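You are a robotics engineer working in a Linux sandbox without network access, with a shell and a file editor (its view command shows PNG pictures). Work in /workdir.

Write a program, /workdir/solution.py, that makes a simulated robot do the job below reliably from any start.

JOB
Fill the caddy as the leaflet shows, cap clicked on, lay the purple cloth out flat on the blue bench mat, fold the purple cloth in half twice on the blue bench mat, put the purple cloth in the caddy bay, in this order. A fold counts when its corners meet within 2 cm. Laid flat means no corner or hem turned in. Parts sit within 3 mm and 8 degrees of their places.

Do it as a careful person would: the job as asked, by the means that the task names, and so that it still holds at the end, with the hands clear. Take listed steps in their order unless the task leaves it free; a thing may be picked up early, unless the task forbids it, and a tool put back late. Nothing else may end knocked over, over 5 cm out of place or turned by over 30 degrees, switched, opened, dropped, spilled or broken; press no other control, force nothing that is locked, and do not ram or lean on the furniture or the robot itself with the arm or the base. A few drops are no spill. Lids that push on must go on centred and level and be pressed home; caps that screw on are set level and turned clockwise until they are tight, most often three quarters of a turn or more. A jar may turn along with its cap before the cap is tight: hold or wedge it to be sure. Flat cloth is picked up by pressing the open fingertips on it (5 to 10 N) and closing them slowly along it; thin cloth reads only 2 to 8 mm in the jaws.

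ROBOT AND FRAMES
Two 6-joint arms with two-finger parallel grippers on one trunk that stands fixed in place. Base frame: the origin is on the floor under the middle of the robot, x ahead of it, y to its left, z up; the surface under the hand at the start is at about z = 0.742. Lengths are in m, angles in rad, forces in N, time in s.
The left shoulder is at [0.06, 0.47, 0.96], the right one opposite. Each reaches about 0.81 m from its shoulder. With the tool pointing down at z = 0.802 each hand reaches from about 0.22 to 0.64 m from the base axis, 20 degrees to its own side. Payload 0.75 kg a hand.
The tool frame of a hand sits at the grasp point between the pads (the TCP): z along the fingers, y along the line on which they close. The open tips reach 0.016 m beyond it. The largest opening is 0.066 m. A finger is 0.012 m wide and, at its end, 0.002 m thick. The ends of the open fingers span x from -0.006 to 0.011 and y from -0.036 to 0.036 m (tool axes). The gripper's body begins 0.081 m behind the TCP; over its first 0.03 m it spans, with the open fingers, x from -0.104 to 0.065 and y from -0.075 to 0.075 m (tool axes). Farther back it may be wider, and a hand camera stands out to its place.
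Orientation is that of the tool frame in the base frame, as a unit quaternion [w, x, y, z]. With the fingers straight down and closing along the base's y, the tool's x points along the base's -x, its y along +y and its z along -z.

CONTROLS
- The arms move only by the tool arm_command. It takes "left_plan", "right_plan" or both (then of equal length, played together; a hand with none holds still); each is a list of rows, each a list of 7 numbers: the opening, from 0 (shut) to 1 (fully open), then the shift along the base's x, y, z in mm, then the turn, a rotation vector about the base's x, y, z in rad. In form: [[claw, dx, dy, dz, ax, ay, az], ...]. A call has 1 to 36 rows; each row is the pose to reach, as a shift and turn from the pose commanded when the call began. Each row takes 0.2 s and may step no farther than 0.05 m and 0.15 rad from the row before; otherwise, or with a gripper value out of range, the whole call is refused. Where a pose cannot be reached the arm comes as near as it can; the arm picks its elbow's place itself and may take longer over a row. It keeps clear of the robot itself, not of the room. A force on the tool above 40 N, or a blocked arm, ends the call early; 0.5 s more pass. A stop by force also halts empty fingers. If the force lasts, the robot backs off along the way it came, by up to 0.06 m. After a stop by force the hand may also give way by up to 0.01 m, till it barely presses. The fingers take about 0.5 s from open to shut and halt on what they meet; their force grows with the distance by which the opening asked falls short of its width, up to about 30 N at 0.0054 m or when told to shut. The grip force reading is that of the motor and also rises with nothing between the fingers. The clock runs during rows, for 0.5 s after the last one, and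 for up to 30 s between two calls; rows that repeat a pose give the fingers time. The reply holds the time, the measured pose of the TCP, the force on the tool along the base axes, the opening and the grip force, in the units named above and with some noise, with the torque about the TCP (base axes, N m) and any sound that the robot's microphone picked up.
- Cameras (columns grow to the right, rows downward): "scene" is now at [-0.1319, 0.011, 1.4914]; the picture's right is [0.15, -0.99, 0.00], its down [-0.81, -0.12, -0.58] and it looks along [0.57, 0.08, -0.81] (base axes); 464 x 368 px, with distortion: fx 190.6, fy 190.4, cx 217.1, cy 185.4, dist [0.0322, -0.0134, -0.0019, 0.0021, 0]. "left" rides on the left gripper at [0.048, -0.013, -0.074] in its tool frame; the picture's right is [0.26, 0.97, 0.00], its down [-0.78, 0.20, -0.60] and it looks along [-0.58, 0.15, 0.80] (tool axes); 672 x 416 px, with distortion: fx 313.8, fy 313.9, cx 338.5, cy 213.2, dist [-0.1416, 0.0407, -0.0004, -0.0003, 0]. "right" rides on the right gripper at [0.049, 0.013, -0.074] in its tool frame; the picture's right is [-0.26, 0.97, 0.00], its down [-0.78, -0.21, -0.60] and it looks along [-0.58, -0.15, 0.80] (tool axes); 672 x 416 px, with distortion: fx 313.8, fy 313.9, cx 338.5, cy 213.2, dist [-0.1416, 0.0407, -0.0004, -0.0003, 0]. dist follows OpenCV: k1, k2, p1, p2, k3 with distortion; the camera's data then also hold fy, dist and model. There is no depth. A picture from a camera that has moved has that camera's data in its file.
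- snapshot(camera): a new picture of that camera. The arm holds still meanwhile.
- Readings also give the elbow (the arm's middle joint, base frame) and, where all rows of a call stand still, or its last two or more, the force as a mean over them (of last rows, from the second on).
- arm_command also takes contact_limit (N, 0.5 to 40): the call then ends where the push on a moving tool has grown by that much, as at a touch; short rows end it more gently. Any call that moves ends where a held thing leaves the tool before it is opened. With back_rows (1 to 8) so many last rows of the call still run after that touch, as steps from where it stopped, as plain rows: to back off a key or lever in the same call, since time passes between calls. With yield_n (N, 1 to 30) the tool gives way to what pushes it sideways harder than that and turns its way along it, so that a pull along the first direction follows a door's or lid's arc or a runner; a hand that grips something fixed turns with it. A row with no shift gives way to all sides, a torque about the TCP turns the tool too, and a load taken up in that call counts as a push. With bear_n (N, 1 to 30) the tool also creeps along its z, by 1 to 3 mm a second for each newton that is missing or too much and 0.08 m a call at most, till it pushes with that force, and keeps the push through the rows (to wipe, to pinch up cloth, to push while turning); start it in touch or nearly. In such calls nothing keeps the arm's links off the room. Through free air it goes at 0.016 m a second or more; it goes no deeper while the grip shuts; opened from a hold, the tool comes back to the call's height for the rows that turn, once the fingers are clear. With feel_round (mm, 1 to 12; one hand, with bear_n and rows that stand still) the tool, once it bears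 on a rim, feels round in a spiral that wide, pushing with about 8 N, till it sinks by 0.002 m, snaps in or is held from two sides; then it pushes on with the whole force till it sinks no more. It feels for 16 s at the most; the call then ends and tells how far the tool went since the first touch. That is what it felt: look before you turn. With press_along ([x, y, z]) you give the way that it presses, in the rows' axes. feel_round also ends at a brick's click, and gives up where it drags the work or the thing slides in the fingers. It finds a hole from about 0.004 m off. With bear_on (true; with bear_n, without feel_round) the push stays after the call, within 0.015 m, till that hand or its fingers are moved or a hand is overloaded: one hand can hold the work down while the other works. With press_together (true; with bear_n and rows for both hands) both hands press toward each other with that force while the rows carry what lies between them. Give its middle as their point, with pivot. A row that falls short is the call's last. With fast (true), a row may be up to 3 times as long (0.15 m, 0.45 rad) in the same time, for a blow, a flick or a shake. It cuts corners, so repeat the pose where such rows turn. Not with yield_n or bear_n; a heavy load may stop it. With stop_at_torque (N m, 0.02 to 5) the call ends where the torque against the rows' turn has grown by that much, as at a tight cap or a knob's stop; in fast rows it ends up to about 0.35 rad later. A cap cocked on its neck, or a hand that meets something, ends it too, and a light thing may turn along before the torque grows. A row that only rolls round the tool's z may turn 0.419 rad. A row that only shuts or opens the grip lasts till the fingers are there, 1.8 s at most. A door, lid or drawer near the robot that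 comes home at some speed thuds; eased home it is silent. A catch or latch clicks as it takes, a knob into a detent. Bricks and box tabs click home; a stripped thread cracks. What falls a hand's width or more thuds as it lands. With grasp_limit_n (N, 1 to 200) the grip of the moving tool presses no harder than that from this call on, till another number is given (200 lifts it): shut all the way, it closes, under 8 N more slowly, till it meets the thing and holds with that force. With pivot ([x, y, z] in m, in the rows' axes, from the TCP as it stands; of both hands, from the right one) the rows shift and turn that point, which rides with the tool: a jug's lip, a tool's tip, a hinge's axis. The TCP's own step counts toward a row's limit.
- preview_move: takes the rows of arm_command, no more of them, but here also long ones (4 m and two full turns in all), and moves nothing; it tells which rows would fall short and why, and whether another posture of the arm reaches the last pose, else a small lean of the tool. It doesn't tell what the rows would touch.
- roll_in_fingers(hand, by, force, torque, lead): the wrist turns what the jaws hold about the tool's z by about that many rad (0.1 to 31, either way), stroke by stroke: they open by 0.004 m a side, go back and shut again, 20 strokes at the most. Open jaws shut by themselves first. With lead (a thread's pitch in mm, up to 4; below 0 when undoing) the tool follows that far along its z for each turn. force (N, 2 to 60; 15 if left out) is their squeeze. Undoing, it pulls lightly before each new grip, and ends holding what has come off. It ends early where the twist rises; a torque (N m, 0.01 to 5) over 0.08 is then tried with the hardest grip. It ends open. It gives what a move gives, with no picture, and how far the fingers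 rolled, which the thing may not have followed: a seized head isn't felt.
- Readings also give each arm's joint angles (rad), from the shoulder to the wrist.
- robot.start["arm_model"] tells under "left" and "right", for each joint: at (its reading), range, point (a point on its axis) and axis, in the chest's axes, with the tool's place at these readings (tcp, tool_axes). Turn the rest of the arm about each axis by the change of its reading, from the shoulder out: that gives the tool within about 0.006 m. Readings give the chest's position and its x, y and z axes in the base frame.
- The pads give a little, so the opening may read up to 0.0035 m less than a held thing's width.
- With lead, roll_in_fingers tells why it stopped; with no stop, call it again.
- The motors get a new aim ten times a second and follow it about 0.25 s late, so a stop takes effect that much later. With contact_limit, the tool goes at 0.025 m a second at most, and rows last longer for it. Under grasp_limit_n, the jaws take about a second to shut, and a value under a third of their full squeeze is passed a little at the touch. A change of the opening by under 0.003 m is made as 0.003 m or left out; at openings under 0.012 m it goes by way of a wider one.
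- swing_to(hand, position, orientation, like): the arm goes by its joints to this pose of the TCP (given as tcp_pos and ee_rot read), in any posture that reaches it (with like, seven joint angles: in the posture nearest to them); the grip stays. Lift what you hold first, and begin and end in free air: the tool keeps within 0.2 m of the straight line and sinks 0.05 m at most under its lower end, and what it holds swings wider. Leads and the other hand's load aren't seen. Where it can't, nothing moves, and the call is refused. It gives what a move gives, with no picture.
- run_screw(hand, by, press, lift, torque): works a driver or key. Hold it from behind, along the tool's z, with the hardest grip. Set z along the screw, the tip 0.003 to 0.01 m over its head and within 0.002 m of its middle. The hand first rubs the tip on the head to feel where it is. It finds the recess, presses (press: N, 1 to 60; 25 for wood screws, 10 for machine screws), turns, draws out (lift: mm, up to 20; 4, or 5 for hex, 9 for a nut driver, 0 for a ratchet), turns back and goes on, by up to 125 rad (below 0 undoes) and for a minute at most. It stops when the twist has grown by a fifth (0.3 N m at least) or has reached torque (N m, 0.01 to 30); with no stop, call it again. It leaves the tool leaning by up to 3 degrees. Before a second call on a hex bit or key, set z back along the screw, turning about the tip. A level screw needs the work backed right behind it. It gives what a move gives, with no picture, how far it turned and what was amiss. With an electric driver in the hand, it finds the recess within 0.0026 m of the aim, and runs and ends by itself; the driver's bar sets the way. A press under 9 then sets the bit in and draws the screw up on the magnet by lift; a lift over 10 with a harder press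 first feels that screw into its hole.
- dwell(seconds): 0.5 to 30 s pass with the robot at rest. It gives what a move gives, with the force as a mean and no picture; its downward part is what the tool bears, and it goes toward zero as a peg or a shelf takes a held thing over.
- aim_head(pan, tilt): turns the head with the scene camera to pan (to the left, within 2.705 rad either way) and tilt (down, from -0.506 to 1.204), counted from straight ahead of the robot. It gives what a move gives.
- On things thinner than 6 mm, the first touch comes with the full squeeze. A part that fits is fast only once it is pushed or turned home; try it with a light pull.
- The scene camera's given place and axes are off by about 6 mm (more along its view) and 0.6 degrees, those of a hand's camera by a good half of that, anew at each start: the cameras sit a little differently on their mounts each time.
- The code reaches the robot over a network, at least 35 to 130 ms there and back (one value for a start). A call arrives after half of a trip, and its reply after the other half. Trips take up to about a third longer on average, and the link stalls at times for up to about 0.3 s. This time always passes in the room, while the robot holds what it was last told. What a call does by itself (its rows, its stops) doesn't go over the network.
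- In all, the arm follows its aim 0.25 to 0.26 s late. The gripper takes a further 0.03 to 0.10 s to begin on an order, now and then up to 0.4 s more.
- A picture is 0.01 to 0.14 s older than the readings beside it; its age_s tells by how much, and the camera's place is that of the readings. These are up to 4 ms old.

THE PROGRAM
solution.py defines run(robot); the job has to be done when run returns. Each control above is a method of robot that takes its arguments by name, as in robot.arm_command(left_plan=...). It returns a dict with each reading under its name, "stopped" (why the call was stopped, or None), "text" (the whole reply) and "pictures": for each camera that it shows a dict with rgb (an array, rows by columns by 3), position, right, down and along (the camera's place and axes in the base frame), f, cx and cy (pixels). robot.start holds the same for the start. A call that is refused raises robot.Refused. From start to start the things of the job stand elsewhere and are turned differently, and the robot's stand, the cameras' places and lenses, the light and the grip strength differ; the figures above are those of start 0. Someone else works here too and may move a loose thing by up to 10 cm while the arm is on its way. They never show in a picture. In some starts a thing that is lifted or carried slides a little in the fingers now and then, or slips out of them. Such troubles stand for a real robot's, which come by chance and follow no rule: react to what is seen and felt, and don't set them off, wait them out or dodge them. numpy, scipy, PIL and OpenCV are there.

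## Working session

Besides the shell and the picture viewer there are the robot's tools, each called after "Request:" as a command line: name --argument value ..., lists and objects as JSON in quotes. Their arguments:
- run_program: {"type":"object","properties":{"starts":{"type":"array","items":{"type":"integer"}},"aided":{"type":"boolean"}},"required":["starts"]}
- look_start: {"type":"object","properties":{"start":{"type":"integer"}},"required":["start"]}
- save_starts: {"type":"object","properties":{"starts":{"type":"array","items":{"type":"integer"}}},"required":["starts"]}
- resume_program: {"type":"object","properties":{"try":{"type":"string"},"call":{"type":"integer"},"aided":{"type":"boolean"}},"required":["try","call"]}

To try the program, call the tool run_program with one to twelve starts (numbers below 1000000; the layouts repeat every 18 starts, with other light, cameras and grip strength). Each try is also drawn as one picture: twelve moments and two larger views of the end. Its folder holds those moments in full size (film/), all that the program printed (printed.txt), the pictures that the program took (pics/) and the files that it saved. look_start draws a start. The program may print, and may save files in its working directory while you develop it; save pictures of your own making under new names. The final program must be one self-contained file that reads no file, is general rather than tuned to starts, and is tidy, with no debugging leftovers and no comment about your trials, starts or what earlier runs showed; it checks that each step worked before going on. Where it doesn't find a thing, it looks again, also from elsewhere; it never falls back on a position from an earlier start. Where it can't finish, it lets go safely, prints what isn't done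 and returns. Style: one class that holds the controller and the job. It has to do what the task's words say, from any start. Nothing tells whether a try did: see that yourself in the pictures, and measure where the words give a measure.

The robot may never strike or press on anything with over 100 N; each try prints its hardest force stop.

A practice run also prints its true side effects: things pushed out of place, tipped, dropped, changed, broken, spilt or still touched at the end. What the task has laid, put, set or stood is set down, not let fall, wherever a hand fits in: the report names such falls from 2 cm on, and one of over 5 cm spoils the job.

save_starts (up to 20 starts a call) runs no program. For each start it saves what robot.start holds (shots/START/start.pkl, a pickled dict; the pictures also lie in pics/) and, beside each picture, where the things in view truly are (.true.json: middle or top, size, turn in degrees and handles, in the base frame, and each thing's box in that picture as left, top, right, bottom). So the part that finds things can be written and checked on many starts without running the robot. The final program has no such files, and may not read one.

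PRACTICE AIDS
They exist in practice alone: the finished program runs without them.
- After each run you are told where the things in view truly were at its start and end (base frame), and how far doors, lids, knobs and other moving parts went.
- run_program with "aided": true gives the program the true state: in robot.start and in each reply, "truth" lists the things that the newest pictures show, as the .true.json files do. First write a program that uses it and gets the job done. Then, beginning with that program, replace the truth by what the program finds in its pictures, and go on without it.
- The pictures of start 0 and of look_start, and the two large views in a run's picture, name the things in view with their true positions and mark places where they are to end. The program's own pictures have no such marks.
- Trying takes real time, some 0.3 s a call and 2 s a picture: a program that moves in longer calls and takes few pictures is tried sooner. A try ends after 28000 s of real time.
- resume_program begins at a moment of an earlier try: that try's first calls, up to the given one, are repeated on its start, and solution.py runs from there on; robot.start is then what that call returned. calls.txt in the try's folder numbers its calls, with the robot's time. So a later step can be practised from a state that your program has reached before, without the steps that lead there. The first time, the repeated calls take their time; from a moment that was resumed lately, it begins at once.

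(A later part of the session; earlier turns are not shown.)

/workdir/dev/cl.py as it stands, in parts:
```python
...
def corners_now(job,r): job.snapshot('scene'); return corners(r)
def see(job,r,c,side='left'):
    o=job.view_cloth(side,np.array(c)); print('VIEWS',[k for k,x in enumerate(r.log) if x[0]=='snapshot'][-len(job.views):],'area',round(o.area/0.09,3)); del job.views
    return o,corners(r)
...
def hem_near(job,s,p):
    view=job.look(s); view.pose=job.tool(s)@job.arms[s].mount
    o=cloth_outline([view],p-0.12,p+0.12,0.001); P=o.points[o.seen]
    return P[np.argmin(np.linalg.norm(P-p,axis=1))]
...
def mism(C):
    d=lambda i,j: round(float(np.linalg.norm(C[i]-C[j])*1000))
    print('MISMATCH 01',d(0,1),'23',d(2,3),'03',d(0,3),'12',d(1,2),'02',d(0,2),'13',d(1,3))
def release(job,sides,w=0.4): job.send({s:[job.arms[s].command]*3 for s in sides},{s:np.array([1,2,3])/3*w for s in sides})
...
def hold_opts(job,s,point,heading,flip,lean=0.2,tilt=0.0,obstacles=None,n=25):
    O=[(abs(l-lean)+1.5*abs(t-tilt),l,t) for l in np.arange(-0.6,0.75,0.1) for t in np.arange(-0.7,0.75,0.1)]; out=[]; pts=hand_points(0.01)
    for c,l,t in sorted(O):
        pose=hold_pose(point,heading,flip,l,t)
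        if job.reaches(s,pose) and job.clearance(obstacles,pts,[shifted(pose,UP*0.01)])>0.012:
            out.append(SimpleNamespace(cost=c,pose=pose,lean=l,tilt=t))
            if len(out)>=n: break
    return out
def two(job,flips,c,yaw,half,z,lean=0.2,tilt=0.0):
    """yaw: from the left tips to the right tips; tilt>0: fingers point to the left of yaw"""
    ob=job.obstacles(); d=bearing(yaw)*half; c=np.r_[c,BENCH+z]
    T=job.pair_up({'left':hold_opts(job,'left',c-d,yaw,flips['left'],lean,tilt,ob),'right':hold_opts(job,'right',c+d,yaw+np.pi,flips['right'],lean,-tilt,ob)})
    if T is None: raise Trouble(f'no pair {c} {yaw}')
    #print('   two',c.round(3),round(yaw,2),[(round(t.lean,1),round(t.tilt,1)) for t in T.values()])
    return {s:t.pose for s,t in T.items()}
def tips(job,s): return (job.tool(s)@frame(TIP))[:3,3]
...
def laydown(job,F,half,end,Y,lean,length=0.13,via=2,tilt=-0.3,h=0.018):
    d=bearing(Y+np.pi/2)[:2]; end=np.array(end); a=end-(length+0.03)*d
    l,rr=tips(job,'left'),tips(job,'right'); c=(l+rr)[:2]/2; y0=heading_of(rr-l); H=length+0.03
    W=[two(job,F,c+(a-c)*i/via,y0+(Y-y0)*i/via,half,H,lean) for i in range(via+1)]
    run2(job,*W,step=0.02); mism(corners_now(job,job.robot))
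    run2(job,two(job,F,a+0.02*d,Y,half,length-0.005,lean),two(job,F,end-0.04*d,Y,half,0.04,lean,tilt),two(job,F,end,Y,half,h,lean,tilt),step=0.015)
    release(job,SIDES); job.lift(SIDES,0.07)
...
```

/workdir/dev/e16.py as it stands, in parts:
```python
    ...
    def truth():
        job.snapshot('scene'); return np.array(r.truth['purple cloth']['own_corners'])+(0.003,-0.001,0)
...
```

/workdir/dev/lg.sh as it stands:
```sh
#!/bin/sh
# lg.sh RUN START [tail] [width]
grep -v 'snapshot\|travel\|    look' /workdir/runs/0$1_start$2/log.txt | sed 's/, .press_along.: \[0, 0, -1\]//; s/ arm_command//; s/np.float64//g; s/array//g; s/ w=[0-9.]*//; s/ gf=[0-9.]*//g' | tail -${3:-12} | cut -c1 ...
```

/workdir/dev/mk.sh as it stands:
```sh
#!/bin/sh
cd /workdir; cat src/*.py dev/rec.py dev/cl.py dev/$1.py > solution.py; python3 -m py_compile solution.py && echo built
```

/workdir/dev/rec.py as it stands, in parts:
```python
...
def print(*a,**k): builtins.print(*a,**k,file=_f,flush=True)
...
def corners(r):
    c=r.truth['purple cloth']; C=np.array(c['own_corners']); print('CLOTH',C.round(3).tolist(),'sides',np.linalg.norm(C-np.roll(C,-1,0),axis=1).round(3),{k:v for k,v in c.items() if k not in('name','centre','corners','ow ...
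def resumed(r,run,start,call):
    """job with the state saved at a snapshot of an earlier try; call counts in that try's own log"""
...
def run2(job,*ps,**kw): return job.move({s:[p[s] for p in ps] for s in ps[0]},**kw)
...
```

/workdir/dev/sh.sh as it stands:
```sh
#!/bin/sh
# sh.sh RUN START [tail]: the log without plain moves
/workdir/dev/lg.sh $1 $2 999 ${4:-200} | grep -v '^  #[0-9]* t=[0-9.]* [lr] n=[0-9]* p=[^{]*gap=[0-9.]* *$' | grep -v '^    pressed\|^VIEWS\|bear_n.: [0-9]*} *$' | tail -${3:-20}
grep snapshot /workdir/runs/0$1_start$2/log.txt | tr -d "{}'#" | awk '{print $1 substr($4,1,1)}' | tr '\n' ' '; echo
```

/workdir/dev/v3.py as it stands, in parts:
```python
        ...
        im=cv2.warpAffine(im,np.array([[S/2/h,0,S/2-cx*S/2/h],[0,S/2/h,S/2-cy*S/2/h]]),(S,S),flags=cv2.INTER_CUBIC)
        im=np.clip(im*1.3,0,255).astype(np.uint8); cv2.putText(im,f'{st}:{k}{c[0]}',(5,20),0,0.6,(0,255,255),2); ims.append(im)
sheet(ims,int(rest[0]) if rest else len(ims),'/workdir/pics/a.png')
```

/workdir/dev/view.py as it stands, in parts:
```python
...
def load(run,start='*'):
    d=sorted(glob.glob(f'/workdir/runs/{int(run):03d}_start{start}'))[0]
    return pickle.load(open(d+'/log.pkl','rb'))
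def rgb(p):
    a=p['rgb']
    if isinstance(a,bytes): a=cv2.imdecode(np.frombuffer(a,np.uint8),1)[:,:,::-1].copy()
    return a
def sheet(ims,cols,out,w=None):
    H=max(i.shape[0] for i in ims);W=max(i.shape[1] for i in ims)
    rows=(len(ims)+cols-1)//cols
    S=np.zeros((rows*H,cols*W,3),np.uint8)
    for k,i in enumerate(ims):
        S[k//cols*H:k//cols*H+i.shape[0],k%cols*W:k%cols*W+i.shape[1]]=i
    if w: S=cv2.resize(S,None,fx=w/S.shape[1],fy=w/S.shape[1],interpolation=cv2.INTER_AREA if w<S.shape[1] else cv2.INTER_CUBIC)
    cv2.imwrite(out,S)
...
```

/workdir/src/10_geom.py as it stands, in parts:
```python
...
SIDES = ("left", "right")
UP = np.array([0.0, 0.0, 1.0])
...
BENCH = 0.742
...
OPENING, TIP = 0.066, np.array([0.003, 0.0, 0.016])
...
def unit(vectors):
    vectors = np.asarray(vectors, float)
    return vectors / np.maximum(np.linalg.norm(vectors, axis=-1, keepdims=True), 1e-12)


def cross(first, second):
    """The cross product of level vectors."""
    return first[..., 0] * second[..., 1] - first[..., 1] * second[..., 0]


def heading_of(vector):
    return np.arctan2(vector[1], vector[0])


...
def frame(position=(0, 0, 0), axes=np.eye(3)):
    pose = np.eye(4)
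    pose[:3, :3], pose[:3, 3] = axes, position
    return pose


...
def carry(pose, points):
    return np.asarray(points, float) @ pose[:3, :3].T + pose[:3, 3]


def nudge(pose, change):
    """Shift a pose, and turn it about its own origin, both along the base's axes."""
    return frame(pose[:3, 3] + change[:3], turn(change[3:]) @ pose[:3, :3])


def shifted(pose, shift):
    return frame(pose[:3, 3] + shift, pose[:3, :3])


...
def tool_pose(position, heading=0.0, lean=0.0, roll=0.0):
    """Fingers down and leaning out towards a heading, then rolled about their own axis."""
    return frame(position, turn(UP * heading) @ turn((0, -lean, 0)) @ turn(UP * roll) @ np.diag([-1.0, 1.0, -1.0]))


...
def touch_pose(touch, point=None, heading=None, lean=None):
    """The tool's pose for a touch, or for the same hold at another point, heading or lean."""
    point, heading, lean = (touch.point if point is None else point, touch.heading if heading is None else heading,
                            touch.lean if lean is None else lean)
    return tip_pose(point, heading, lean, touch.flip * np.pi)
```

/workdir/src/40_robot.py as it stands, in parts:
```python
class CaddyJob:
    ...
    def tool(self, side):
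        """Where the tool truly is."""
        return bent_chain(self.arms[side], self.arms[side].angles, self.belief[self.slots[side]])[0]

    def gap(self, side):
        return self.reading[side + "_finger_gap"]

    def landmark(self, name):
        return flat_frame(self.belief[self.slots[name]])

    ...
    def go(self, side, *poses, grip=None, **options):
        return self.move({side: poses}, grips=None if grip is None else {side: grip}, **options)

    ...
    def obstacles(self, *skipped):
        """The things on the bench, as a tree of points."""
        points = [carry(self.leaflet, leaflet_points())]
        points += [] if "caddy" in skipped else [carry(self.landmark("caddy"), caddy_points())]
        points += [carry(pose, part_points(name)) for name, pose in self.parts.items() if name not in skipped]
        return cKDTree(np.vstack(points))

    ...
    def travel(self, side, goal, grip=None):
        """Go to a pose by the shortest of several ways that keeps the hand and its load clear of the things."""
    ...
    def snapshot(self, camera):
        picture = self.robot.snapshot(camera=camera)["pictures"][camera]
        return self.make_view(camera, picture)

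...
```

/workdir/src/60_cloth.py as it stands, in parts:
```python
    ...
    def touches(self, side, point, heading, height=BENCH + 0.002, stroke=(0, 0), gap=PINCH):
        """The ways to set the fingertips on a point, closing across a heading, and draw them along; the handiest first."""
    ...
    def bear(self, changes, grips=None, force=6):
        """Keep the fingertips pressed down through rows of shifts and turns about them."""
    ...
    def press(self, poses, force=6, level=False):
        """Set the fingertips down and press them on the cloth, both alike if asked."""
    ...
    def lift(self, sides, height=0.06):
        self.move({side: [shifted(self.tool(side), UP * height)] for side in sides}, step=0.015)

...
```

View /workdir/pics/a.png

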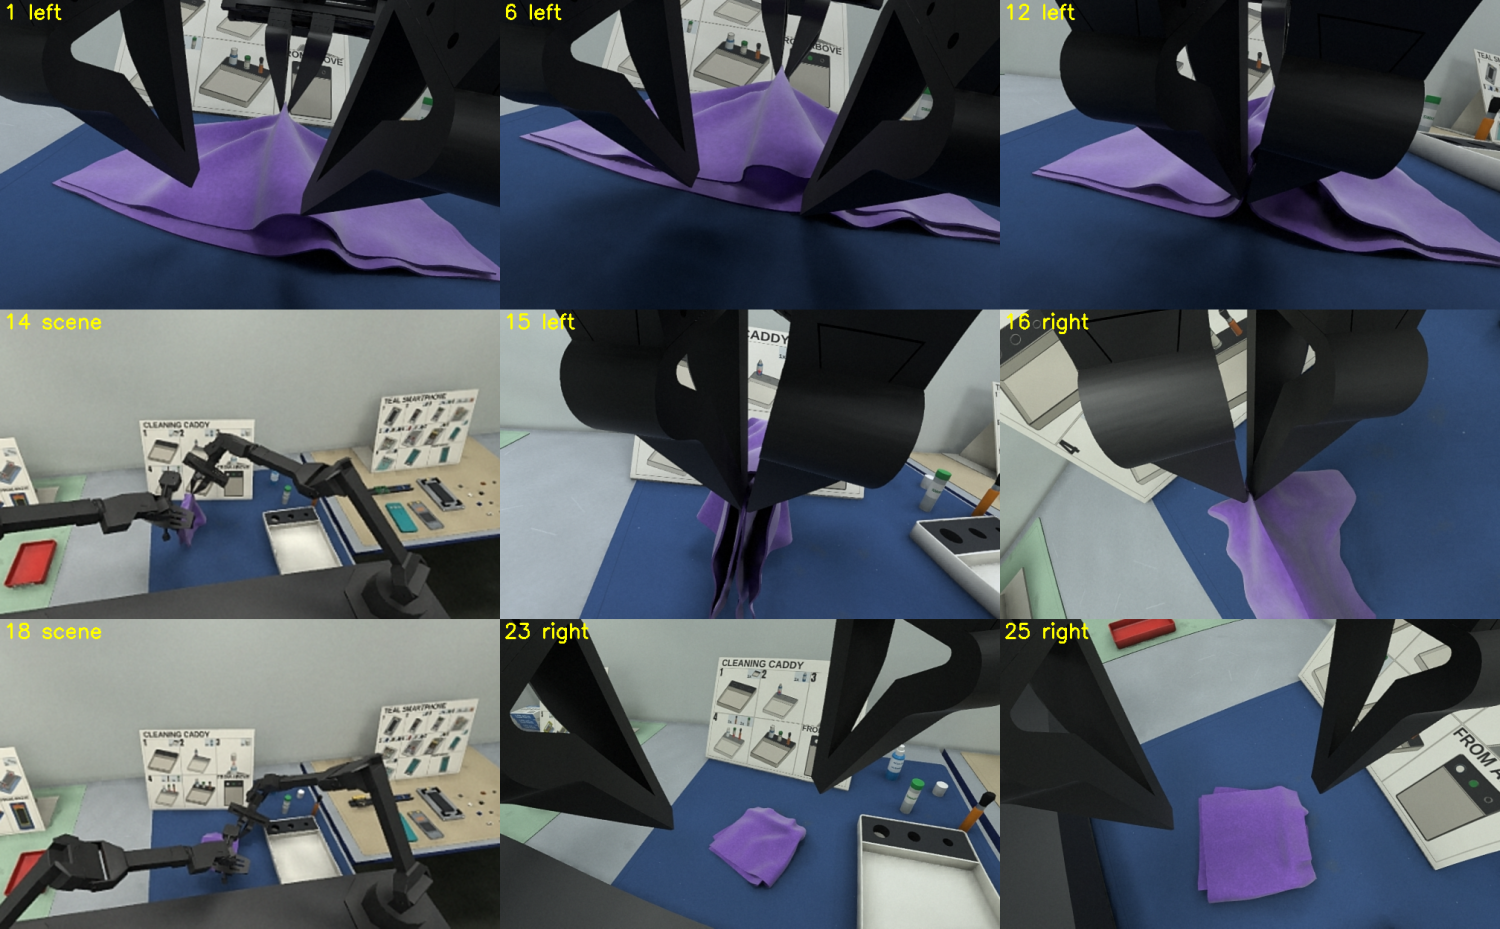

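```bash
cd /workdir; cat >> dev/cl.py <<'EOF'
def scoop(job,r,s,p,inw,opening=0.056,outside=0.010,tilt=0.06,force=8,share=0.5,lift=0.05,pics=True,h=None):
    inw=np.r_[unit(inw[:2]),0]; p=np.r_[p[:2],0]
    O=[t for hh in (heading_of(inw)+np.pi/2,) for t in job.touches(s,p+inw*(opening/2-outside),hh,gap=opening)]; T=O[0]
    print('SCOOP',s,T.point,round(T.heading,2),T.flip,round(T.lean,1))
    job.travel(s,shifted(T.pose,UP*0.05),grip=opening/OPENING)
    q=np.r_[hem_near(job,s,p[:2]),BENCH+0.003]; print('   hem',q,'gap',job.gap(s))
    rot=np.r_[0,0,0,np.cross(inw,UP)*tilt]
    pose=nudge(touch_pose(T,q+inw*(job.gap(s)/2-outside))@frame(TIP),rot)@frame(-TIP)
    job.press({s:pose},force)
    for _ in range(3):
        ax=job.tool(s)[:3,1]; err=tilt-ax[2]*np.sign(ax@inw)
        if abs(err)>0.008: job.bear({s:[np.r_[0,0,0,np.cross(inw,UP)*(err+0.004*np.sign(err))]]*3},force=force)
    def rep(): 
        ax=job.tool(s)[:3,1]; t=tips(job,s); g=job.gap(s); print('   outer',round(((t-q)@inw-g/2)*1000,1),'inner',round(((t-q)@inw+g/2)*1000,1),'z',round((t[2]-BENCH)*1000,1),'tilt',round(ax[2]*np.sign(ax@inw),3),'gap',g)
        if pics: job.snapshot(s)
    rep()
    for g1 in (0.028,0.0):
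        g0=job.gap(s); n=int((g0-g1)/0.0045)+1; gs=np.r_[np.linspace(g0,g1,n+1)[1:],g1]
        job.bear({s:np.outer((g0-gs)*share+0.006*(g1>0)*(share>0),np.r_[inw,0,0,0])},{s:gs/OPENING},force); rep()
    job.lift([s],lift); job.snapshot(s); return T
EOF
cat > dev/e19.py <<'EOF'
def main(r):
    job=resumed(r,40,1,10); Q=np.array([[0.356,0.165],[0.2445,-0.1146],[0.3756,-0.1682],[0.4915,0.1012]]); u=unit(Q[0]-Q[1])
    scoop(job,r,'right',Q[1]*0.7+Q[2]*0.3,u,tilt=0.06); mism(corners(r))
    scoop(job,r,'left',Q[0]*0.7+Q[3]*0.3,-u,tilt=0.14); mism(corners(r))
EOF
dev/mk.sh e19; python3 - <<'EOF'
import json,glob
for s in range(18):
    t=json.load(open(glob.glob(f'/workdir/shots/{s}/**/*scene*.true.json',recursive=True)[0]))
    L=t if isinstance(t,list) else t.get('things',t)
    print(s,[(x['name'][:4],[round(v,3) for v in (x.get('middle') or x.get('top') or x.get('centre'))[:2]],[round(v+90) for k,v in x.items() if 'turn' in k or 'yaw' in k]) for x in L if x['name'] in('cleaning caddy','blue bench mat','leaflet')])
EOF
```

```text
built
0 [('blue', [0.555, -0.1], [0]), ('clea', [0.435, -0.285], [0])]
1 [('blue', [0.455, -0.15], [0]), ('clea', [0.335, -0.335], [0])]
2 [('blue', [0.455, -0.15], [0]), ('clea', [0.335, -0.335], [0]), ('leaf', [0.657, -0.084], [-15])]
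3 [('blue', [0.505, -0.2], [0]), ('clea', [0.385, -0.385], [0])]
4 [('blue', [0.455, -0.15], [0]), ('clea', [0.335, -0.335], [0]), ('leaf', [0.646, -0.018], [1])]
5 [('blue', [0.555, -0.25], [0])]
6 [('blue', [0.455, -0.25], [0]), ('clea', [0.335, -0.435], [0]), ('leaf', [0.649, -0.087], [-10])]
7 [('blue', [0.455, -0.15], [0]), ('clea', [0.335, -0.335], [0]), ('leaf', [0.688, -0.062], [-3])]
8 [('blue', [0.455, -0.2], [0]), ('clea', [0.335, -0.385], [0]), ('leaf', [0.678, -0.149], [0])]
9 [('blue', [0.455, -0.15], [0]), ('clea', [0.335, -0.335], [0]), ('leaf', [0.72, -0.133], [-1])]
10 [('blue', [0.555, -0.15], [0]), ('clea', [0.435, -0.335], [0])]
11 [('blue', [0.555, -0.1], [0])]
12 [('blue', [0.455, -0.1], [0]), ('clea', [0.335, -0.285], [0])]
13 [('blue', [0.455, -0.25], [0]), ('leaf', [0.637, -0.143], [-6])]
14 [('blue', [0.455, -0.15], [0]), ('clea', [0.335, -0.335], [0]), ('leaf', [0.581, -0.005], [3])]
15 [('blue', [0.455, -0.15], [0]), ('clea', [0.335, -0.335], [0])]
16 [('blue', [0.555, -0.1], [0]), ('leaf', [0.744, 0.037], [-13])]
17 [('blue', [0.505, -0.2], [0]), ('clea', [0.385, -0.385], [0]), ('leaf', [0.742, -0.181], [0])]
```

Request:
resume_program --try "040_start1" --call 107 --aided true

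```text
start 1: the program ran to its end; ended at 243 s after 22 calls; force stops 0; side effects: cc cloth is still touched; picture: runs/042_start1/film.png
truly, at the start (base frame, m): screen cleaner bottle middle [0.648, -0.327, 0.791], turned -80.0 degrees; swab tube middle [0.531, -0.343, 0.784], turned -100.0 degrees; dust brush middle [0.499, -0.453, 0.793], turned -108.0 degrees; spray cap middle [0.611, -0.434, 0.756], turned 99.0 degrees; purple cloth middle [0.441, 0.315, 0.755], its own corners [[0.45, 0.382, 0.748], [0.411, 0.316, 0.741], [0.44, 0.197, 0.741], [0.53, 0.372, 0.741]], 24% lying open; blue bench mat top [0.455, -0.15, 0.742], turned -90.0 degrees; caddy bay top [0.301, -0.335, 0.746], turned -90.0 degrees; cleaning caddy middle [0.335, -0.335, 0.757], turned -90.0 degrees; slim battery middle [0.53, -0.665, 0.756], turned -90.0 degrees
truly, at the end (base frame, m): screen cleaner bottle middle [0.648, -0.327, 0.791], turned -80.0 degrees; swab tube middle [0.531, -0.343, 0.784], turned -100.0 degrees; spray cap middle [0.611, -0.434, 0.756], turned 99.0 degrees; purple cloth middle [0.357, -0.002, 0.756], its own corners [[0.349, 0.117, 0.805], [0.28, -0.07, 0.821], [0.262, -0.086, 0.796], [0.347, 0.138, 0.743]], 42% lying open; blue bench mat top [0.455, -0.15, 0.742], turned -90.0 degrees; caddy bay top [0.301, -0.335, 0.746], turned -90.0 degrees; cleaning caddy middle [0.335, -0.335, 0.757], turned -90.0 degrees; leaflet middle [0.69, -0.021, 0.875], turned -98.0 degrees
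```

```bash
cd /workdir; dev/sh.sh 42 1 25; cat > dev/z.py <<'EOF'
# z.py RUN:START idx cols : crops round the fingertips
import sys,cv2,numpy as np
from view import load,rgb,sheet
log=load(*sys.argv[1].split(':')); ims=[]
ks=[k for p in sys.argv[2].split(',') for k in range(int(p.split('-')[0]),int(p.split('-')[-1])+1) if k<len(log)]
for k in ks:
    for c,p in log[k][2].get('pictures',{}).items():
        if c=='scene' or k==0: continue
        im=cv2.rotate(rgb(p)[:,:,::-1].copy(),cv2.ROTATE_180); im=im[130:390,150:522].copy()
        cv2.putText(im,f'{k}{c[0]}',(5,25),0,0.9,(0,255,255),2); ims.append(im)
sheet(ims,int(sys.argv[3]),'/workdir/pics/a.png',int(sys.argv[4]) if len(sys.argv)>4 else 1500)
EOF
cd dev; python3 z.py 42:1 1-30 5 1600
```

```text
SCOOP right [ 0.2905 -0.114   0.744 ] 2.76 1 -0.1
   hem [ 0.2832 -0.1307  0.745 ] gap 0.056
   outer -10.6 inner 46.1 z 1.7 tilt 0.061 gap 0.0567
   outer 18.3 inner 45.6 z 0.3 tilt 0.05 gap 0.0273
   outer 44.1 inner 48.3 z 1.2 tilt 0.055 gap 0.0042
CLOTH [[0.354, 0.164, 0.744], [0.28, -0.072, 0.817], [0.261, -0.089, 0.793], [0.354, 0.159, 0.743]] sides [0.258 0.035 0.27  0.005] {'top_z': 0.817, 'lies_open': 0.46}
MISMATCH 01 258 23 270 03 5 12 35 02 274 13 254
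SCOOP left [0.39   0.1291 0.744 ] -0.38 0 0.1
   hem [0.3964 0.1458 0.745 ] gap 0.0561
   outer -8.8 inner 47.4 z 2.6 tilt 0.142 gap 0.0562
   outer 4.6 inner 33.7 z 0.5 tilt 0.128 gap 0.0291
   outer 41.1 inner 43.1 z 0.8 tilt 0.139 gap 0.002
CLOTH [[0.349, 0.117, 0.805], [0.28, -0.07, 0.821], [0.262, -0.086, 0.796], [0.347, 0.138, 0.743]] sides [0.2   0.035 0.245 0.065] {'top_z': 0.821, 'lies_open': 0.42}
MISMATCH 01 200 23 245 03 65 12 35 02 221 13 232
2r 5r 7r 9r 11r 13l 16l 18l 20l 22l 
```

View /workdir/pics/a.png

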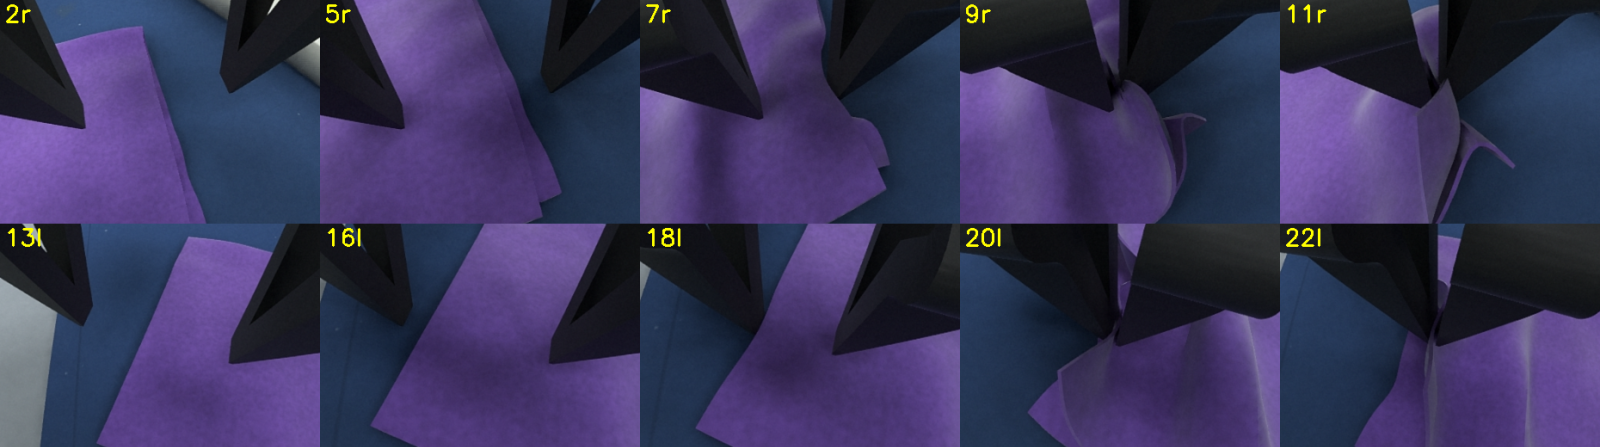

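```bash
cd /workdir; cat >> dev/cl.py <<'EOF'
def stow(job,r,T,depth=0.125,s='right'):
    bay=carry(job.landmark('caddy'),(-0.034,0,0.004)); ob=job.obstacles()
    def P(dy,z,tilt=0.0): return hold_opts(job,s,bay+(0,dy,z),T.heading_end,T.flip,0.0,tilt,ob,1)[0].pose
    job.lift([s],0.13); mism(corners_now(job,r)); job.snapshot(s)
    job.go(s,P(0.09,depth+0.06),P(0.072,depth+0.02),step=0.02); mism(corners_now(job,r))
    sg=np.cos(T.heading_end)
    job.go(s,P(0.06,depth-0.005),P(0.02,0.10,0.2*sg),P(-0.03,0.05,0.4*sg),P(-0.05,0.02,0.5*sg),step=0.015); mism(corners_now(job,r))
    release(job,[s],0.35); job.go(s,P(-0.07,0.06,0.4*sg),P(-0.07,0.12,0.2*sg),step=0.015)
    job.travel(s,tool_pose(bay+(0.0,0,0.24),0,-0.1),grip=1.0); job.snapshot(s); mism(corners(r))
EOF
cat > dev/e20.py <<'EOF'
def main(r):
    job=resumed(r,41,1,25); u=job.u
    T=scoop(job,r,'right',np.array([0.35,-0.112]),u,tilt=0.05,opening=0.056,outside=0.012,force=6,lift=0.03)
    T.heading_end=np.pi*(np.cos(T.heading)<0); stow(job,r,T)
EOF
dev/mk.sh e20; tail -3 runs/041_start1/calls.txt
```

```text
built
139 280.2 s snapshot
140 283.7 s arm_command
141 283.7 s snapshot
```

Request:
resume_program --try "041_start1" --call 141 --aided true

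```text
start 1: the program ran to its end; ended at 317 s after 22 calls; force stops 0; side effects: none; picture: runs/043_start1/film.png
truly, at the start (base frame, m): screen cleaner bottle middle [0.648, -0.327, 0.791], turned -80.0 degrees; swab tube middle [0.531, -0.343, 0.784], turned -100.0 degrees; dust brush middle [0.499, -0.453, 0.793], turned -108.0 degrees; spray cap middle [0.611, -0.434, 0.756], turned 99.0 degrees; purple cloth middle [0.441, 0.315, 0.755], its own corners [[0.45, 0.382, 0.748], [0.411, 0.316, 0.741], [0.44, 0.197, 0.741], [0.53, 0.372, 0.741]], 24% lying open; blue bench mat top [0.455, -0.15, 0.742], turned -90.0 degrees; caddy bay top [0.301, -0.335, 0.746], turned -90.0 degrees; cleaning caddy middle [0.335, -0.335, 0.757], turned -90.0 degrees; slim battery middle [0.53, -0.665, 0.756], turned -90.0 degrees
truly, at the end (base frame, m): screen cleaner bottle middle [0.648, -0.327, 0.791], turned -80.0 degrees; swab tube middle [0.531, -0.343, 0.784], turned -100.0 degrees; dust brush middle [0.499, -0.453, 0.793], turned -108.0 degrees; spray cap middle [0.611, -0.434, 0.756], turned 99.0 degrees; purple cloth middle [0.293, -0.334, 0.762], its own corners [[0.218, -0.274, 0.749], [0.267, -0.318, 0.747], [0.23, -0.258, 0.747], [0.217, -0.275, 0.747]], 24% lying open; blue bench mat top [0.455, -0.15, 0.742], turned -90.0 degrees; caddy bay top [0.301, -0.335, 0.746], turned -90.0 degrees; cleaning caddy middle [0.335, -0.335, 0.757], turned -90.0 degrees; red scrap tray middle [0.38, 0.57, 0.754], turned -90.0 degrees; grey bumper middle [0.314, 0.795, 0.771], turned -90.0 degrees; phone bezel middle [0.38, 0.795, 0.77], turned -90.0 degrees; cracked display middle [0.38, 0.795, 0.768], turned -90.0 degrees; rugged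 phone body middle [0.38, 0.795, 0.763], turned -90.0 degrees
```

```bash
cd /workdir; dev/sh.sh 43 1 25; python3 dev/view.py 43:1 1-30 4 1600
```

```text
SCOOP right [ 0.3564 -0.0973  0.744 ] 2.73 1 -0.1
   hem [ 0.347  -0.1225  0.745 ] gap 0.0559
   outer -13.5 inner 42.8 z 1.1 tilt 0.054 gap 0.0563
   outer 16.0 inner 44.4 z 1.4 tilt 0.042 gap 0.0284
   outer 43.5 inner 47.0 z 2.4 tilt 0.047 gap 0.0035
CLOTH [[0.318, -0.047, 0.773], [0.321, -0.09, 0.776], [0.343, -0.052, 0.751], [0.319, -0.056, 0.767]] sides [0.043 0.051 0.029 0.011] {'top_z': 0.916, 'lies_open': 0.1}
MISMATCH 01 43 23 29 03 11 12 51 02 34 13 35
CLOTH [[0.236, -0.245, 0.781], [0.259, -0.295, 0.783], [0.257, -0.243, 0.776], [0.237, -0.249, 0.777]] sides [0.055 0.053 0.021 0.006] {'top_z': 0.921, 'lies_open': 0.1}
MISMATCH 01 55 23 21 03 6 12 53 02 22 13 51
CLOTH [[0.218, -0.277, 0.748], [0.268, -0.319, 0.747], [0.231, -0.258, 0.747], [0.217, -0.278, 0.747]] sides [0.065 0.071 0.024 0.002] {'top_z': 0.788, 'lies_open': 0.23}
MISMATCH 01 65 23 24 03 2 12 71 02 23 13 65
CLOTH [[0.218, -0.274, 0.749], [0.267, -0.318, 0.747], [0.23, -0.258, 0.747], [0.217, -0.275, 0.747]] sides [0.066 0.07  0.021 0.002] {'top_z': 0.786, 'lies_open': 0.24}
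MISMATCH 01 66 23 21 03 2 12 70 02 20 13 66
2r 5r 7r 9r 11r 13s 14r 16s 18s 22r 
```

View /workdir/pics/a.png

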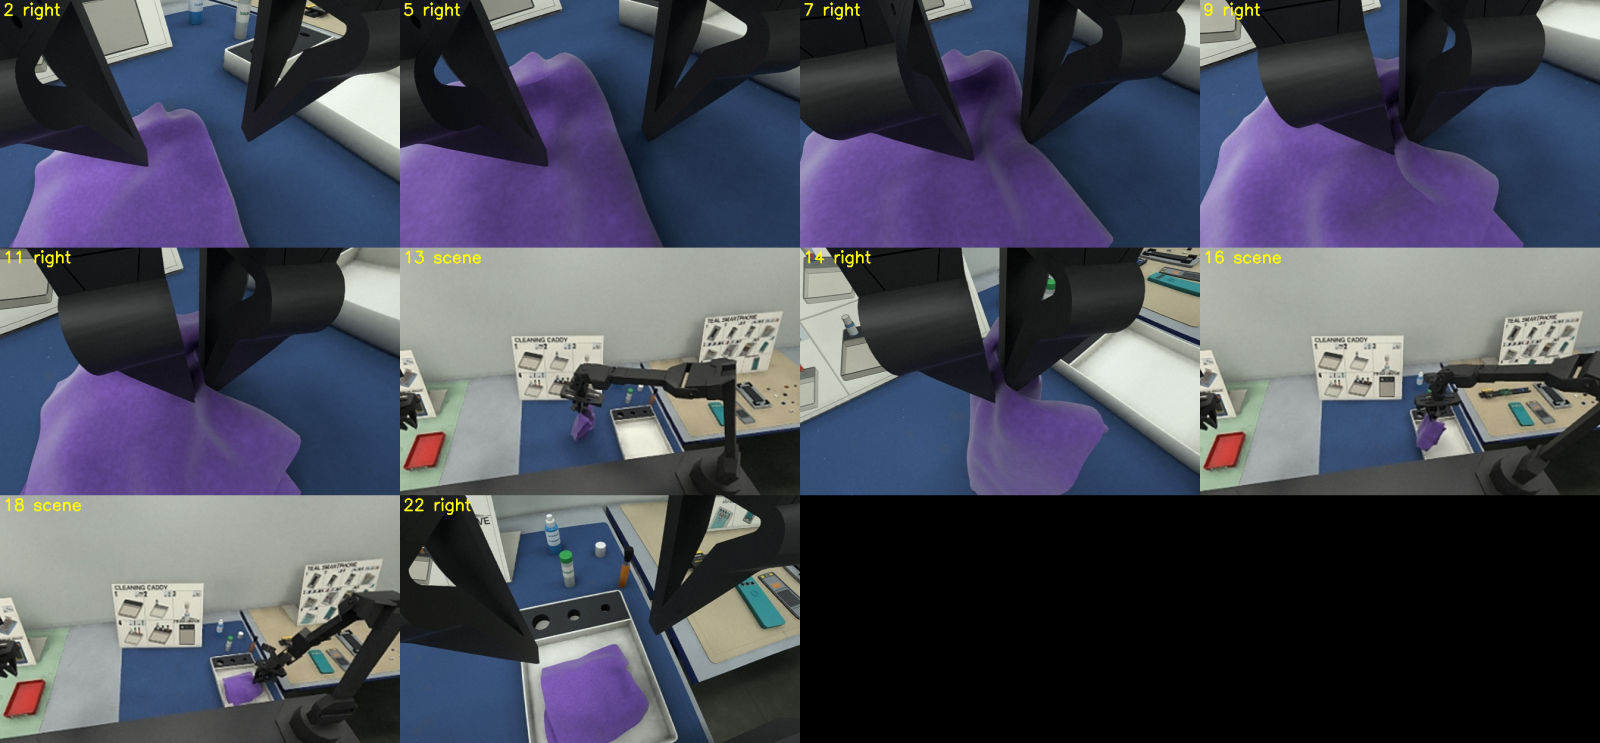

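```bash
cd /workdir; cat >> dev/cl.py <<'EOF'
def uv(C,u,v,o): print('   uv',[(round((c[:2]-o)@u*1000),round((c[:2]-o)@v*1000),round((c[2]-BENCH)*1000)) for c in C])
def stroke(job,s,shift,force=5,tol=0.0012):
    goal=tips(job,s)[:2]+shift
    for i in range(5):
        d=goal-tips(job,s)[:2]; L=np.linalg.norm(d); print('     stroke',(d*1000).round(1))
        if L<tol: break
        d=d*(1+0.003/L*(i==0)); n=int(L/0.005)+2
        job.bear({s:np.outer(np.linspace(0,1,n+1)[1:],np.r_[d,np.zeros(4)])},force=force)
EOF
cat > dev/e21.py <<'EOF'
def main(r):
    job=resumed(r,40,1,10); C=corners(r); u=unit(C[3]-C[2])[:2]; v=np.array([u[1],-u[0]]); N=(C[3]+C[2])[:2]/2; uv(C,u,v,N)
    p=N+0.035*v+(0.003,-0.001); s='right'
    T=[t for t in job.touches(s,p,heading_of(-v),gap=0.0) if t.lean>0.45][0]; print(T.flip,T.lean)
    job.travel(s,shifted(T.pose,UP*0.05),grip=0.0); job.press({s:T.pose},5); 
    stroke(job,s,0.014*v-0.007*u); job.snapshot(s); uv(corners(r),u,v,N)
    job.lift([s],0.06); job.snapshot(s); uv(corners(r),u,v,N)
    o,C=see(job,r,(0.36,0),'right'); uv(C,u,v,N); P=o.points-N
    job.u,job.v,job.N=u,v,N; job.snapshot(s)
EOF
dev/mk.sh e21
```

```text
built
```

Request:
resume_program --try "040_start1" --call 107 --aided true

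```text
start 1: the program ran to its end; ended at 240 s after 16 calls; force stops 0; side effects: none; picture: runs/044_start1/film.png
truly, at the start (base frame, m): screen cleaner bottle middle [0.648, -0.327, 0.791], turned -80.0 degrees; swab tube middle [0.531, -0.343, 0.784], turned -100.0 degrees; dust brush middle [0.499, -0.453, 0.793], turned -108.0 degrees; spray cap middle [0.611, -0.434, 0.756], turned 99.0 degrees; purple cloth middle [0.441, 0.315, 0.755], its own corners [[0.45, 0.382, 0.748], [0.411, 0.316, 0.741], [0.44, 0.197, 0.741], [0.53, 0.372, 0.741]], 24% lying open; blue bench mat top [0.455, -0.15, 0.742], turned -90.0 degrees; caddy bay top [0.301, -0.335, 0.746], turned -90.0 degrees; cleaning caddy middle [0.335, -0.335, 0.757], turned -90.0 degrees; slim battery middle [0.53, -0.665, 0.756], turned -90.0 degrees
truly, at the end (base frame, m): screen cleaner bottle middle [0.648, -0.327, 0.791], turned -80.0 degrees; swab tube middle [0.531, -0.343, 0.784], turned -100.0 degrees; purple cloth middle [0.362, -0.008, 0.744], its own corners [[0.349, 0.152, 0.744], [0.244, -0.103, 0.747], [0.241, -0.114, 0.743], [0.35, 0.151, 0.743]], 51% lying open; blue bench mat top [0.455, -0.15, 0.742], turned -90.0 degrees; caddy bay top [0.301, -0.335, 0.746], turned -90.0 degrees; red scrap tray middle [0.38, 0.57, 0.754], turned -90.0 degrees; cleaning caddy middle [0.335, -0.335, 0.757], turned -90.0 degrees; leaflet middle [0.69, -0.021, 0.875], turned -98.0 degrees; grey bumper middle [0.314, 0.795, 0.771], turned -90.0 degrees; phone bezel middle [0.38, 0.795, 0.77], turned -90.0 degrees; cracked display middle [0.38, 0.795, 0.768], turned -90.0 degrees; rugged phone body middle [0.38, 0.795, 0.763], turned -90.0 degrees; orange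 bumper middle [0.446, 0.795, 0.771], turned -90.0 degrees
```

```bash
cd /workdir; dev/sh.sh 44 1 25 | grep -v CLOTH; python3 dev/view.py 44:1 1-30 3 1600
```

```text
   uv [(153, -2, 2), (-140, -5, 4), (-149, 0, 1), (149, 0, 1)]
0 0.49999999999999967
     stroke [ 10.3 -11.8]
     stroke [ 10.  -11.2]
     stroke [ 6.3 -4.6]
     stroke [-1.7  3.1]
     stroke [-2.6  3.6]
   uv [(140, -3, 2), (-135, -1, 5), (-147, -1, 1), (139, 0, 1)]
   uv [(140, -2, 2), (-135, -2, 5), (-147, -1, 1), (140, -1, 1)]
   uv [(140, -2, 2), (-135, -2, 5), (-147, -1, 1), (140, -1, 1)]
9r 11r 13r 15r 16r 
```

View /workdir/pics/a.png

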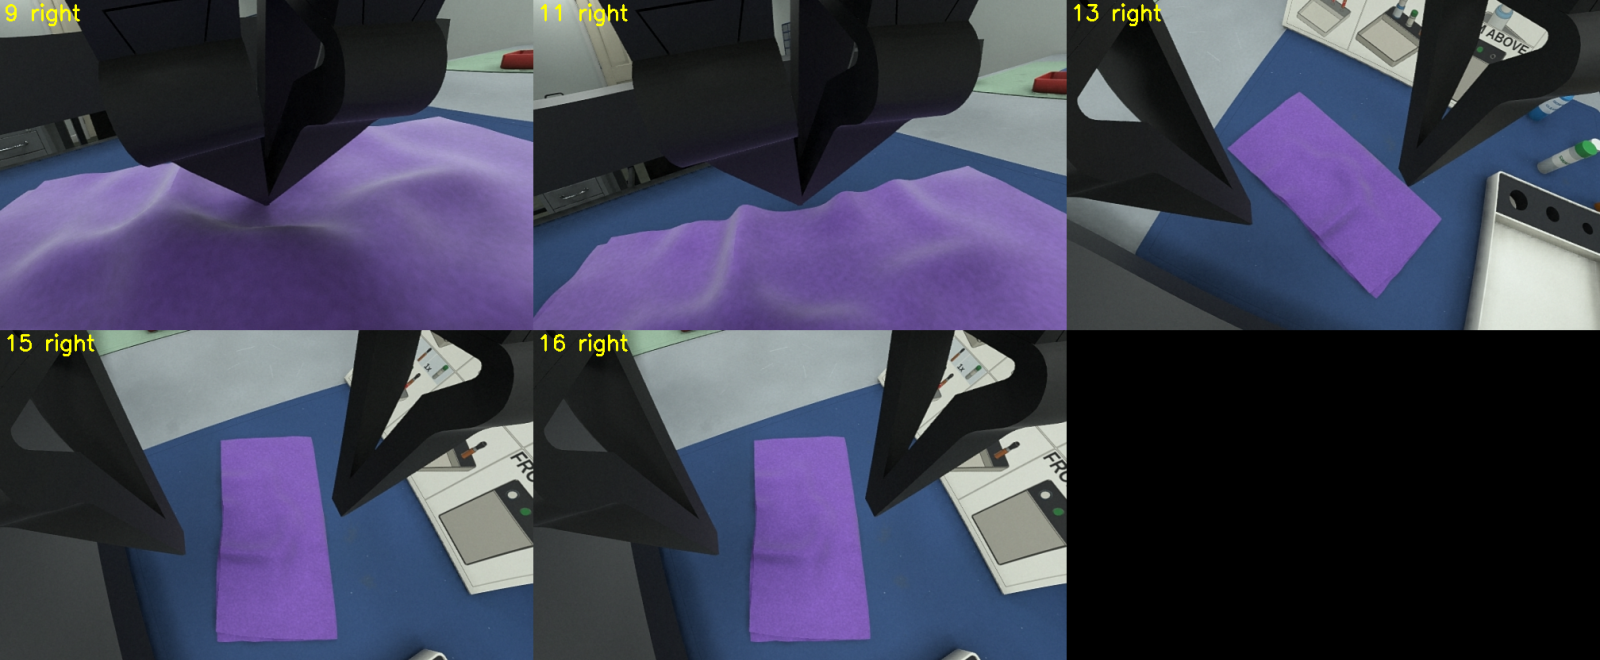

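```bash
cd /workdir; cat dev/e14.py dev/e16.py; for r in 27 28 37 38 39; do echo == $r; ls -d runs/0${r}_*; grep -h '^CLOTH\|pinched\|pair' runs/0${r}_start*/log.txt | sed 's/np.float64//g; s/array//g; s/sides.*//' | cut -c1-170; done
```

```text
def main(r):
    job=resumed(r,27,1,25); cy,x0=place(job); pl(job)
    o,C=see(job,r,(0.38,cy),'right')
    fold2(job,r,o)
    o,C=see(job,r,(0.38,cy),'right'); mism(C)
OFF={'left':0.004,'right':0.0}; FORCE=10
def main(r):
    job=resumed(r,26,1,11); K={'left':(0,3),'right':(1,2)}
    def truth():
        job.snapshot('scene'); return np.array(r.truth['purple cloth']['own_corners'])+(0.003,-0.001,0)
    def asym(C): return np.array([(np.linalg.norm(C[K[s][1]]-tips(job,s))-np.linalg.norm(C[K[s][0]]-tips(job,s)))/2*1000 for s in SIDES])
    def span(C): return np.array([sum(np.linalg.norm(C[k]-tips(job,s)) for k in K[s])*1000 for s in SIDES])
    C=truth(); force=FORCE
    T=job.pair_up({s:job.touches(s,(C[K[s][0],:2]+C[K[s][1],:2])/2+(OFF[s],-sg*0.014),-sg*np.pi/2) for s,sg in SG}); P={s:T[s].pose for s in SIDES}
    for s in SIDES[::-1]: job.travel(s,shifted(P[s],UP*0.05),grip=PINCH/OPENING)
    job.press(P,force,level=True); C1=truth(); a0=asym(C1); s0=span(C1); tr=[]
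    for k in range(4):
        grips={s:np.linspace(0.048-0.012*k,0.036-0.012*k,4)[1:]/OPENING for s in SIDES}
        job.bear({s:np.zeros((3,6)) for s in SIDES},grips,force); C2=truth(); tr.append(asym(C2)); tr.append(s0-span(C2))
    job.set_grip('left',0.0)
    job.lift(SIDES,0.04); C3=truth(); a2=asym(C3)
    for s in SIDES: job.snapshot(s)
    job.lift(SIDES,0.12); C4=truth()
    print('RES',force,'press',a0.round(1),'closing',np.array(tr[::2]).T.round(1).tolist(),'taken',np.array(tr[1::2]).T.round(0).tolist(),'lifted',a2.round(1),'hung',asym(C4).round(1),(s0-span(C4)).round(0),[job.gap(s) for s in SIDES])
== 27
runs/027_start1
CLOTH [[0.188, 0.141, 0.743], [0.189, -0.145, 0.745], [0.482, -0.156, 0.743], [0.486, 0.138, 0.743]] 
   pair [(([0.3399, 0.126 , 0.744 ]), (-1.58), 0, (0.1)), (([ 0.3386, -0.139 ,  0.744 ]), (1.57), 0, (0.1))]
    pinched [(([-1.8,  0.2, -2.3, -5.5, -3.7, -7.9]), 0.0023), (([-1.5,  2.5, -0.7,  9.7, -1.6,  5.8]), 0.0043)]
CLOTH [[0.264, 0.148, 0.771], [0.255, -0.138, 0.772], [0.271, -0.153, 0.776], [0.276, 0.142, 0.772]] 
CLOTH [[0.296, 0.147, 0.744], [0.301, -0.146, 0.746], [0.312, -0.156, 0.743], [0.299, 0.141, 0.743]] 
CLOTH [[0.296, 0.147, 0.744], [0.301, -0.146, 0.746], [0.312, -0.156, 0.743], [0.299, 0.141, 0.743]] 
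== 28
runs/028_start1
CLOTH [[0.296, 0.147, 0.744], [0.301, -0.146, 0.746], [0.312, -0.156, 0.743], [0.299, 0.141, 0.743]] 
    pinched [(([  2.9,   2.7,  -1.3,   2.5, -11.2,   3.2]), 0.002)]
CLOTH [[0.296, 0.062, 0.743], [0.3, 0.022, 0.745], [0.452, -0.069, 0.743], [0.342, 0.141, 0.743]] 
CLOTH [[0.286, 0.04, 0.743], [0.31, 0.007, 0.743], [0.452, -0.069, 0.743], [0.372, 0.136, 0.748]] 
CLOTH [[0.286, 0.04, 0.743], [0.31, 0.007, 0.743], [0.452, -0.069, 0.743], [0.371, 0.136, 0.748]] 
== 37
runs/037_start1
CLOTH [[0.27, 0.154, 0.743], [0.226, -0.136, 0.745], [0.435, -0.17, 0.743], [0.465, 0.116, 0.743]] 
== 38
runs/038_start1
== 39
runs/039_start1
```

```bash
cd /workdir; cat > dev/e22.py <<'EOF'
def main(r):
    job=resumed(r,38,1,21); F={'left':0,'right':0}
    def rep(tag):
        job.snapshot('scene'); C=np.array(r.truth['purple cloth']['own_corners']); l,q=tips(job,'left'),tips(job,'right'); u=unit(l-q)[:2]
        print('RES',tag,round(np.linalg.norm(l-q),4),job.reading['left_contact_force'],job.reading['right_contact_force'],job.gap('left'),job.gap('right')); uv(C,u,np.array([u[1],-u[0]]),(l+q)[:2]/2)
    rep('start'); c=(0.33,-0.005)
    for half,z in ((0.129,0.20),(0.132,0.20),(0.135,0.20),(0.138,0.20),(0.125,0.20),(0.135,0.20)):
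        run2(job,two(job,F,c,-np.pi/2,half,z,0.1),step=0.01); rep(half)
        if half in (0.129,0.138):
            for s in SIDES: job.snapshot(s)
    laydown(job,F,0.135,(0.44,-0.005),-np.pi/2,0.1,via=1); job.snapshot('scene'); C=corners(r); uv(C,np.array([0,1]),np.array([1,0]),np.array([0.44,-0.005]))
EOF
dev/mk.sh e22
```

```text
built
```

Request:
resume_program --try "038_start1" --call 97 --aided true

```text
start 1: the program ran to its end; ended at 214 s after 23 calls; force stops 0; side effects: none; picture: runs/045_start1/film.png
truly, at the start (base frame, m): screen cleaner bottle middle [0.648, -0.327, 0.791], turned -80.0 degrees; swab tube middle [0.531, -0.343, 0.784], turned -100.0 degrees; dust brush middle [0.499, -0.453, 0.793], turned -108.0 degrees; spray cap middle [0.611, -0.434, 0.756], turned 99.0 degrees; purple cloth middle [0.441, 0.315, 0.755], its own corners [[0.45, 0.382, 0.748], [0.411, 0.316, 0.741], [0.44, 0.197, 0.741], [0.53, 0.372, 0.741]], 24% lying open; blue bench mat top [0.455, -0.15, 0.742], turned -90.0 degrees; caddy bay top [0.301, -0.335, 0.746], turned -90.0 degrees; cleaning caddy middle [0.335, -0.335, 0.757], turned -90.0 degrees; slim battery middle [0.53, -0.665, 0.756], turned -90.0 degrees
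truly, at the end (base frame, m): screen cleaner bottle middle [0.648, -0.327, 0.791], turned -80.0 degrees; swab tube middle [0.531, -0.343, 0.784], turned -100.0 degrees; dust brush middle [0.499, -0.453, 0.793], turned -108.0 degrees; spray cap middle [0.611, -0.434, 0.756], turned 99.0 degrees; purple cloth middle [0.37, -0.006, 0.744], its own corners [[0.298, 0.144, 0.744], [0.3, -0.147, 0.746], [0.305, -0.155, 0.743], [0.3, 0.139, 0.743]], 53% lying open; blue bench mat top [0.455, -0.15, 0.742], turned -90.0 degrees; caddy bay top [0.301, -0.335, 0.746], turned -90.0 degrees; cleaning caddy middle [0.335, -0.335, 0.757], turned -90.0 degrees; leaflet middle [0.69, -0.021, 0.875], turned -98.0 degrees
```

```bash
cd /workdir; dev/sh.sh 45 1 25 | grep -v CLOTH; python3 dev/view.py 45:1 4,5,12,13 4 1600
```

```text
RES start 0.2575 [1.2, 0.6, -1.6] [0.3, -0.2, -2.6] 0.0026 0.0024
   uv [(149, -14, 18), (-139, -21, 19), (-150, -2, 20), (144, -5, 19)]
RES 0.129 0.2557 [-0.2, 0.6, -2.4] [0.3, -1.3, -1.2] 0.0026 0.0024
   uv [(148, -15, 65), (-138, -22, 69), (-150, -3, 70), (143, -5, 66)]
RES 0.132 0.2589 [3.0, -2.6, 0.3] [1.7, 3.2, 0.0] 0.0026 0.0024
   uv [(149, -15, 70), (-138, -19, 70), (-150, 0, 72), (144, -6, 70)]
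RES 0.135 0.2695 [2.7, -3.5, 0.1] [2.6, 2.8, -0.7] 0.0026 0.0024
   uv [(148, -9, 66), (-140, -17, 68), (-149, 2, 69), (143, -4, 66)]
RES 0.138 0.2725 [2.5, -5.9, 0.2] [2.5, 5.2, 0.1] 0.0026 0.0024
   uv [(148, -8, 67), (-139, -15, 68), (-149, -1, 70), (143, -3, 67)]
RES 0.125 0.2596 [-2.1, 3.9, -0.4] [-1.1, -3.1, -0.1] 0.0026 0.0024
   uv [(149, -11, 61), (-140, -21, 65), (-151, 1, 66), (143, -5, 62)]
RES 0.135 0.2648 [1.9, -5.1, 0.5] [2.5, 3.7, 0.0] 0.0026 0.0024
   uv [(150, -11, 71), (-138, -21, 71), (-149, -1, 71), (145, 1, 72)]
MISMATCH 01 287 23 292 03 9 12 20 02 297 13 282
   uv [(149, -142, 2), (-142, -140, 4), (-150, -135, 1), (144, -140, 1)]
1s 3s 4l 5r 7s 9s 11s 12l 13r 15s 17s 19s 23s 
```

```bash
cd /workdir; python3 - <<'EOF'
import glob,re,numpy as np
for f in sorted(glob.glob('runs/0[12]*_start*/log.txt')):
    best=None
    for l in open(f):
        if l.startswith('CLOTH'):
            C=np.array(eval(l[6:l.index(' sides')])); s=np.linalg.norm(C-np.roll(C,-1,0),axis=1)
            if best is None or s.sum()>best[0].sum(): best=(s,C)
    if best and best[0].sum()>1.08:
        s,C=best; print(f[5:16],s.round(3),np.linalg.norm(C[0]-C[2]).round(3),np.linalg.norm(C[1]-C[3]).round(3),C[:,2])
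EOF
python3 - <<'EOF'
import json,glob
t=json.load(open(glob.glob(f'/workdir/shots/1/**/*scene*.true.json',recursive=True)[0]))
L=t if isinstance(t,list) else t.get('things',t)
print([x for x in L if 'cloth' in x['name']])
EOF
```

```text
019_start17 [0.261 0.267 0.294 0.294] 0.421 0.364 [0.743 0.757 0.743 0.743]
020_start1/ [0.292 0.288 0.285 0.246] 0.41 0.374 [0.743 0.745 0.743 0.743]
023_start1/ [0.28  0.25  0.286 0.291] 0.381 0.401 [0.743 0.745 0.743 0.743]
025_start1/ [0.291 0.266 0.289 0.27 ] 0.396 0.394 [0.743 0.745 0.743 0.743]
026_start1/ [0.286 0.293 0.294 0.298] 0.418 0.41 [0.743 0.745 0.743 0.743]
027_start1/ [0.286 0.293 0.294 0.298] 0.418 0.41 [0.743 0.745 0.743 0.743]
[{'name': 'purple cloth', 'centre': [0.441, 0.315, 0.755], 'corners': [[0.368, 0.373, 0.754], [0.44, 0.197, 0.741], [0.493, 0.216, 0.741], [0.53, 0.372, 0.741]], 'top_z': 0.79, 'own_corners': [[0.45, 0.382, 0.748], [0.411, 0.316, 0.741], [0.44, 0.197, 0.741], [0.53, 0.372, 0.741]], 'lies_open': 0.24, 'box': [112, 183, 155, 214]}]
```

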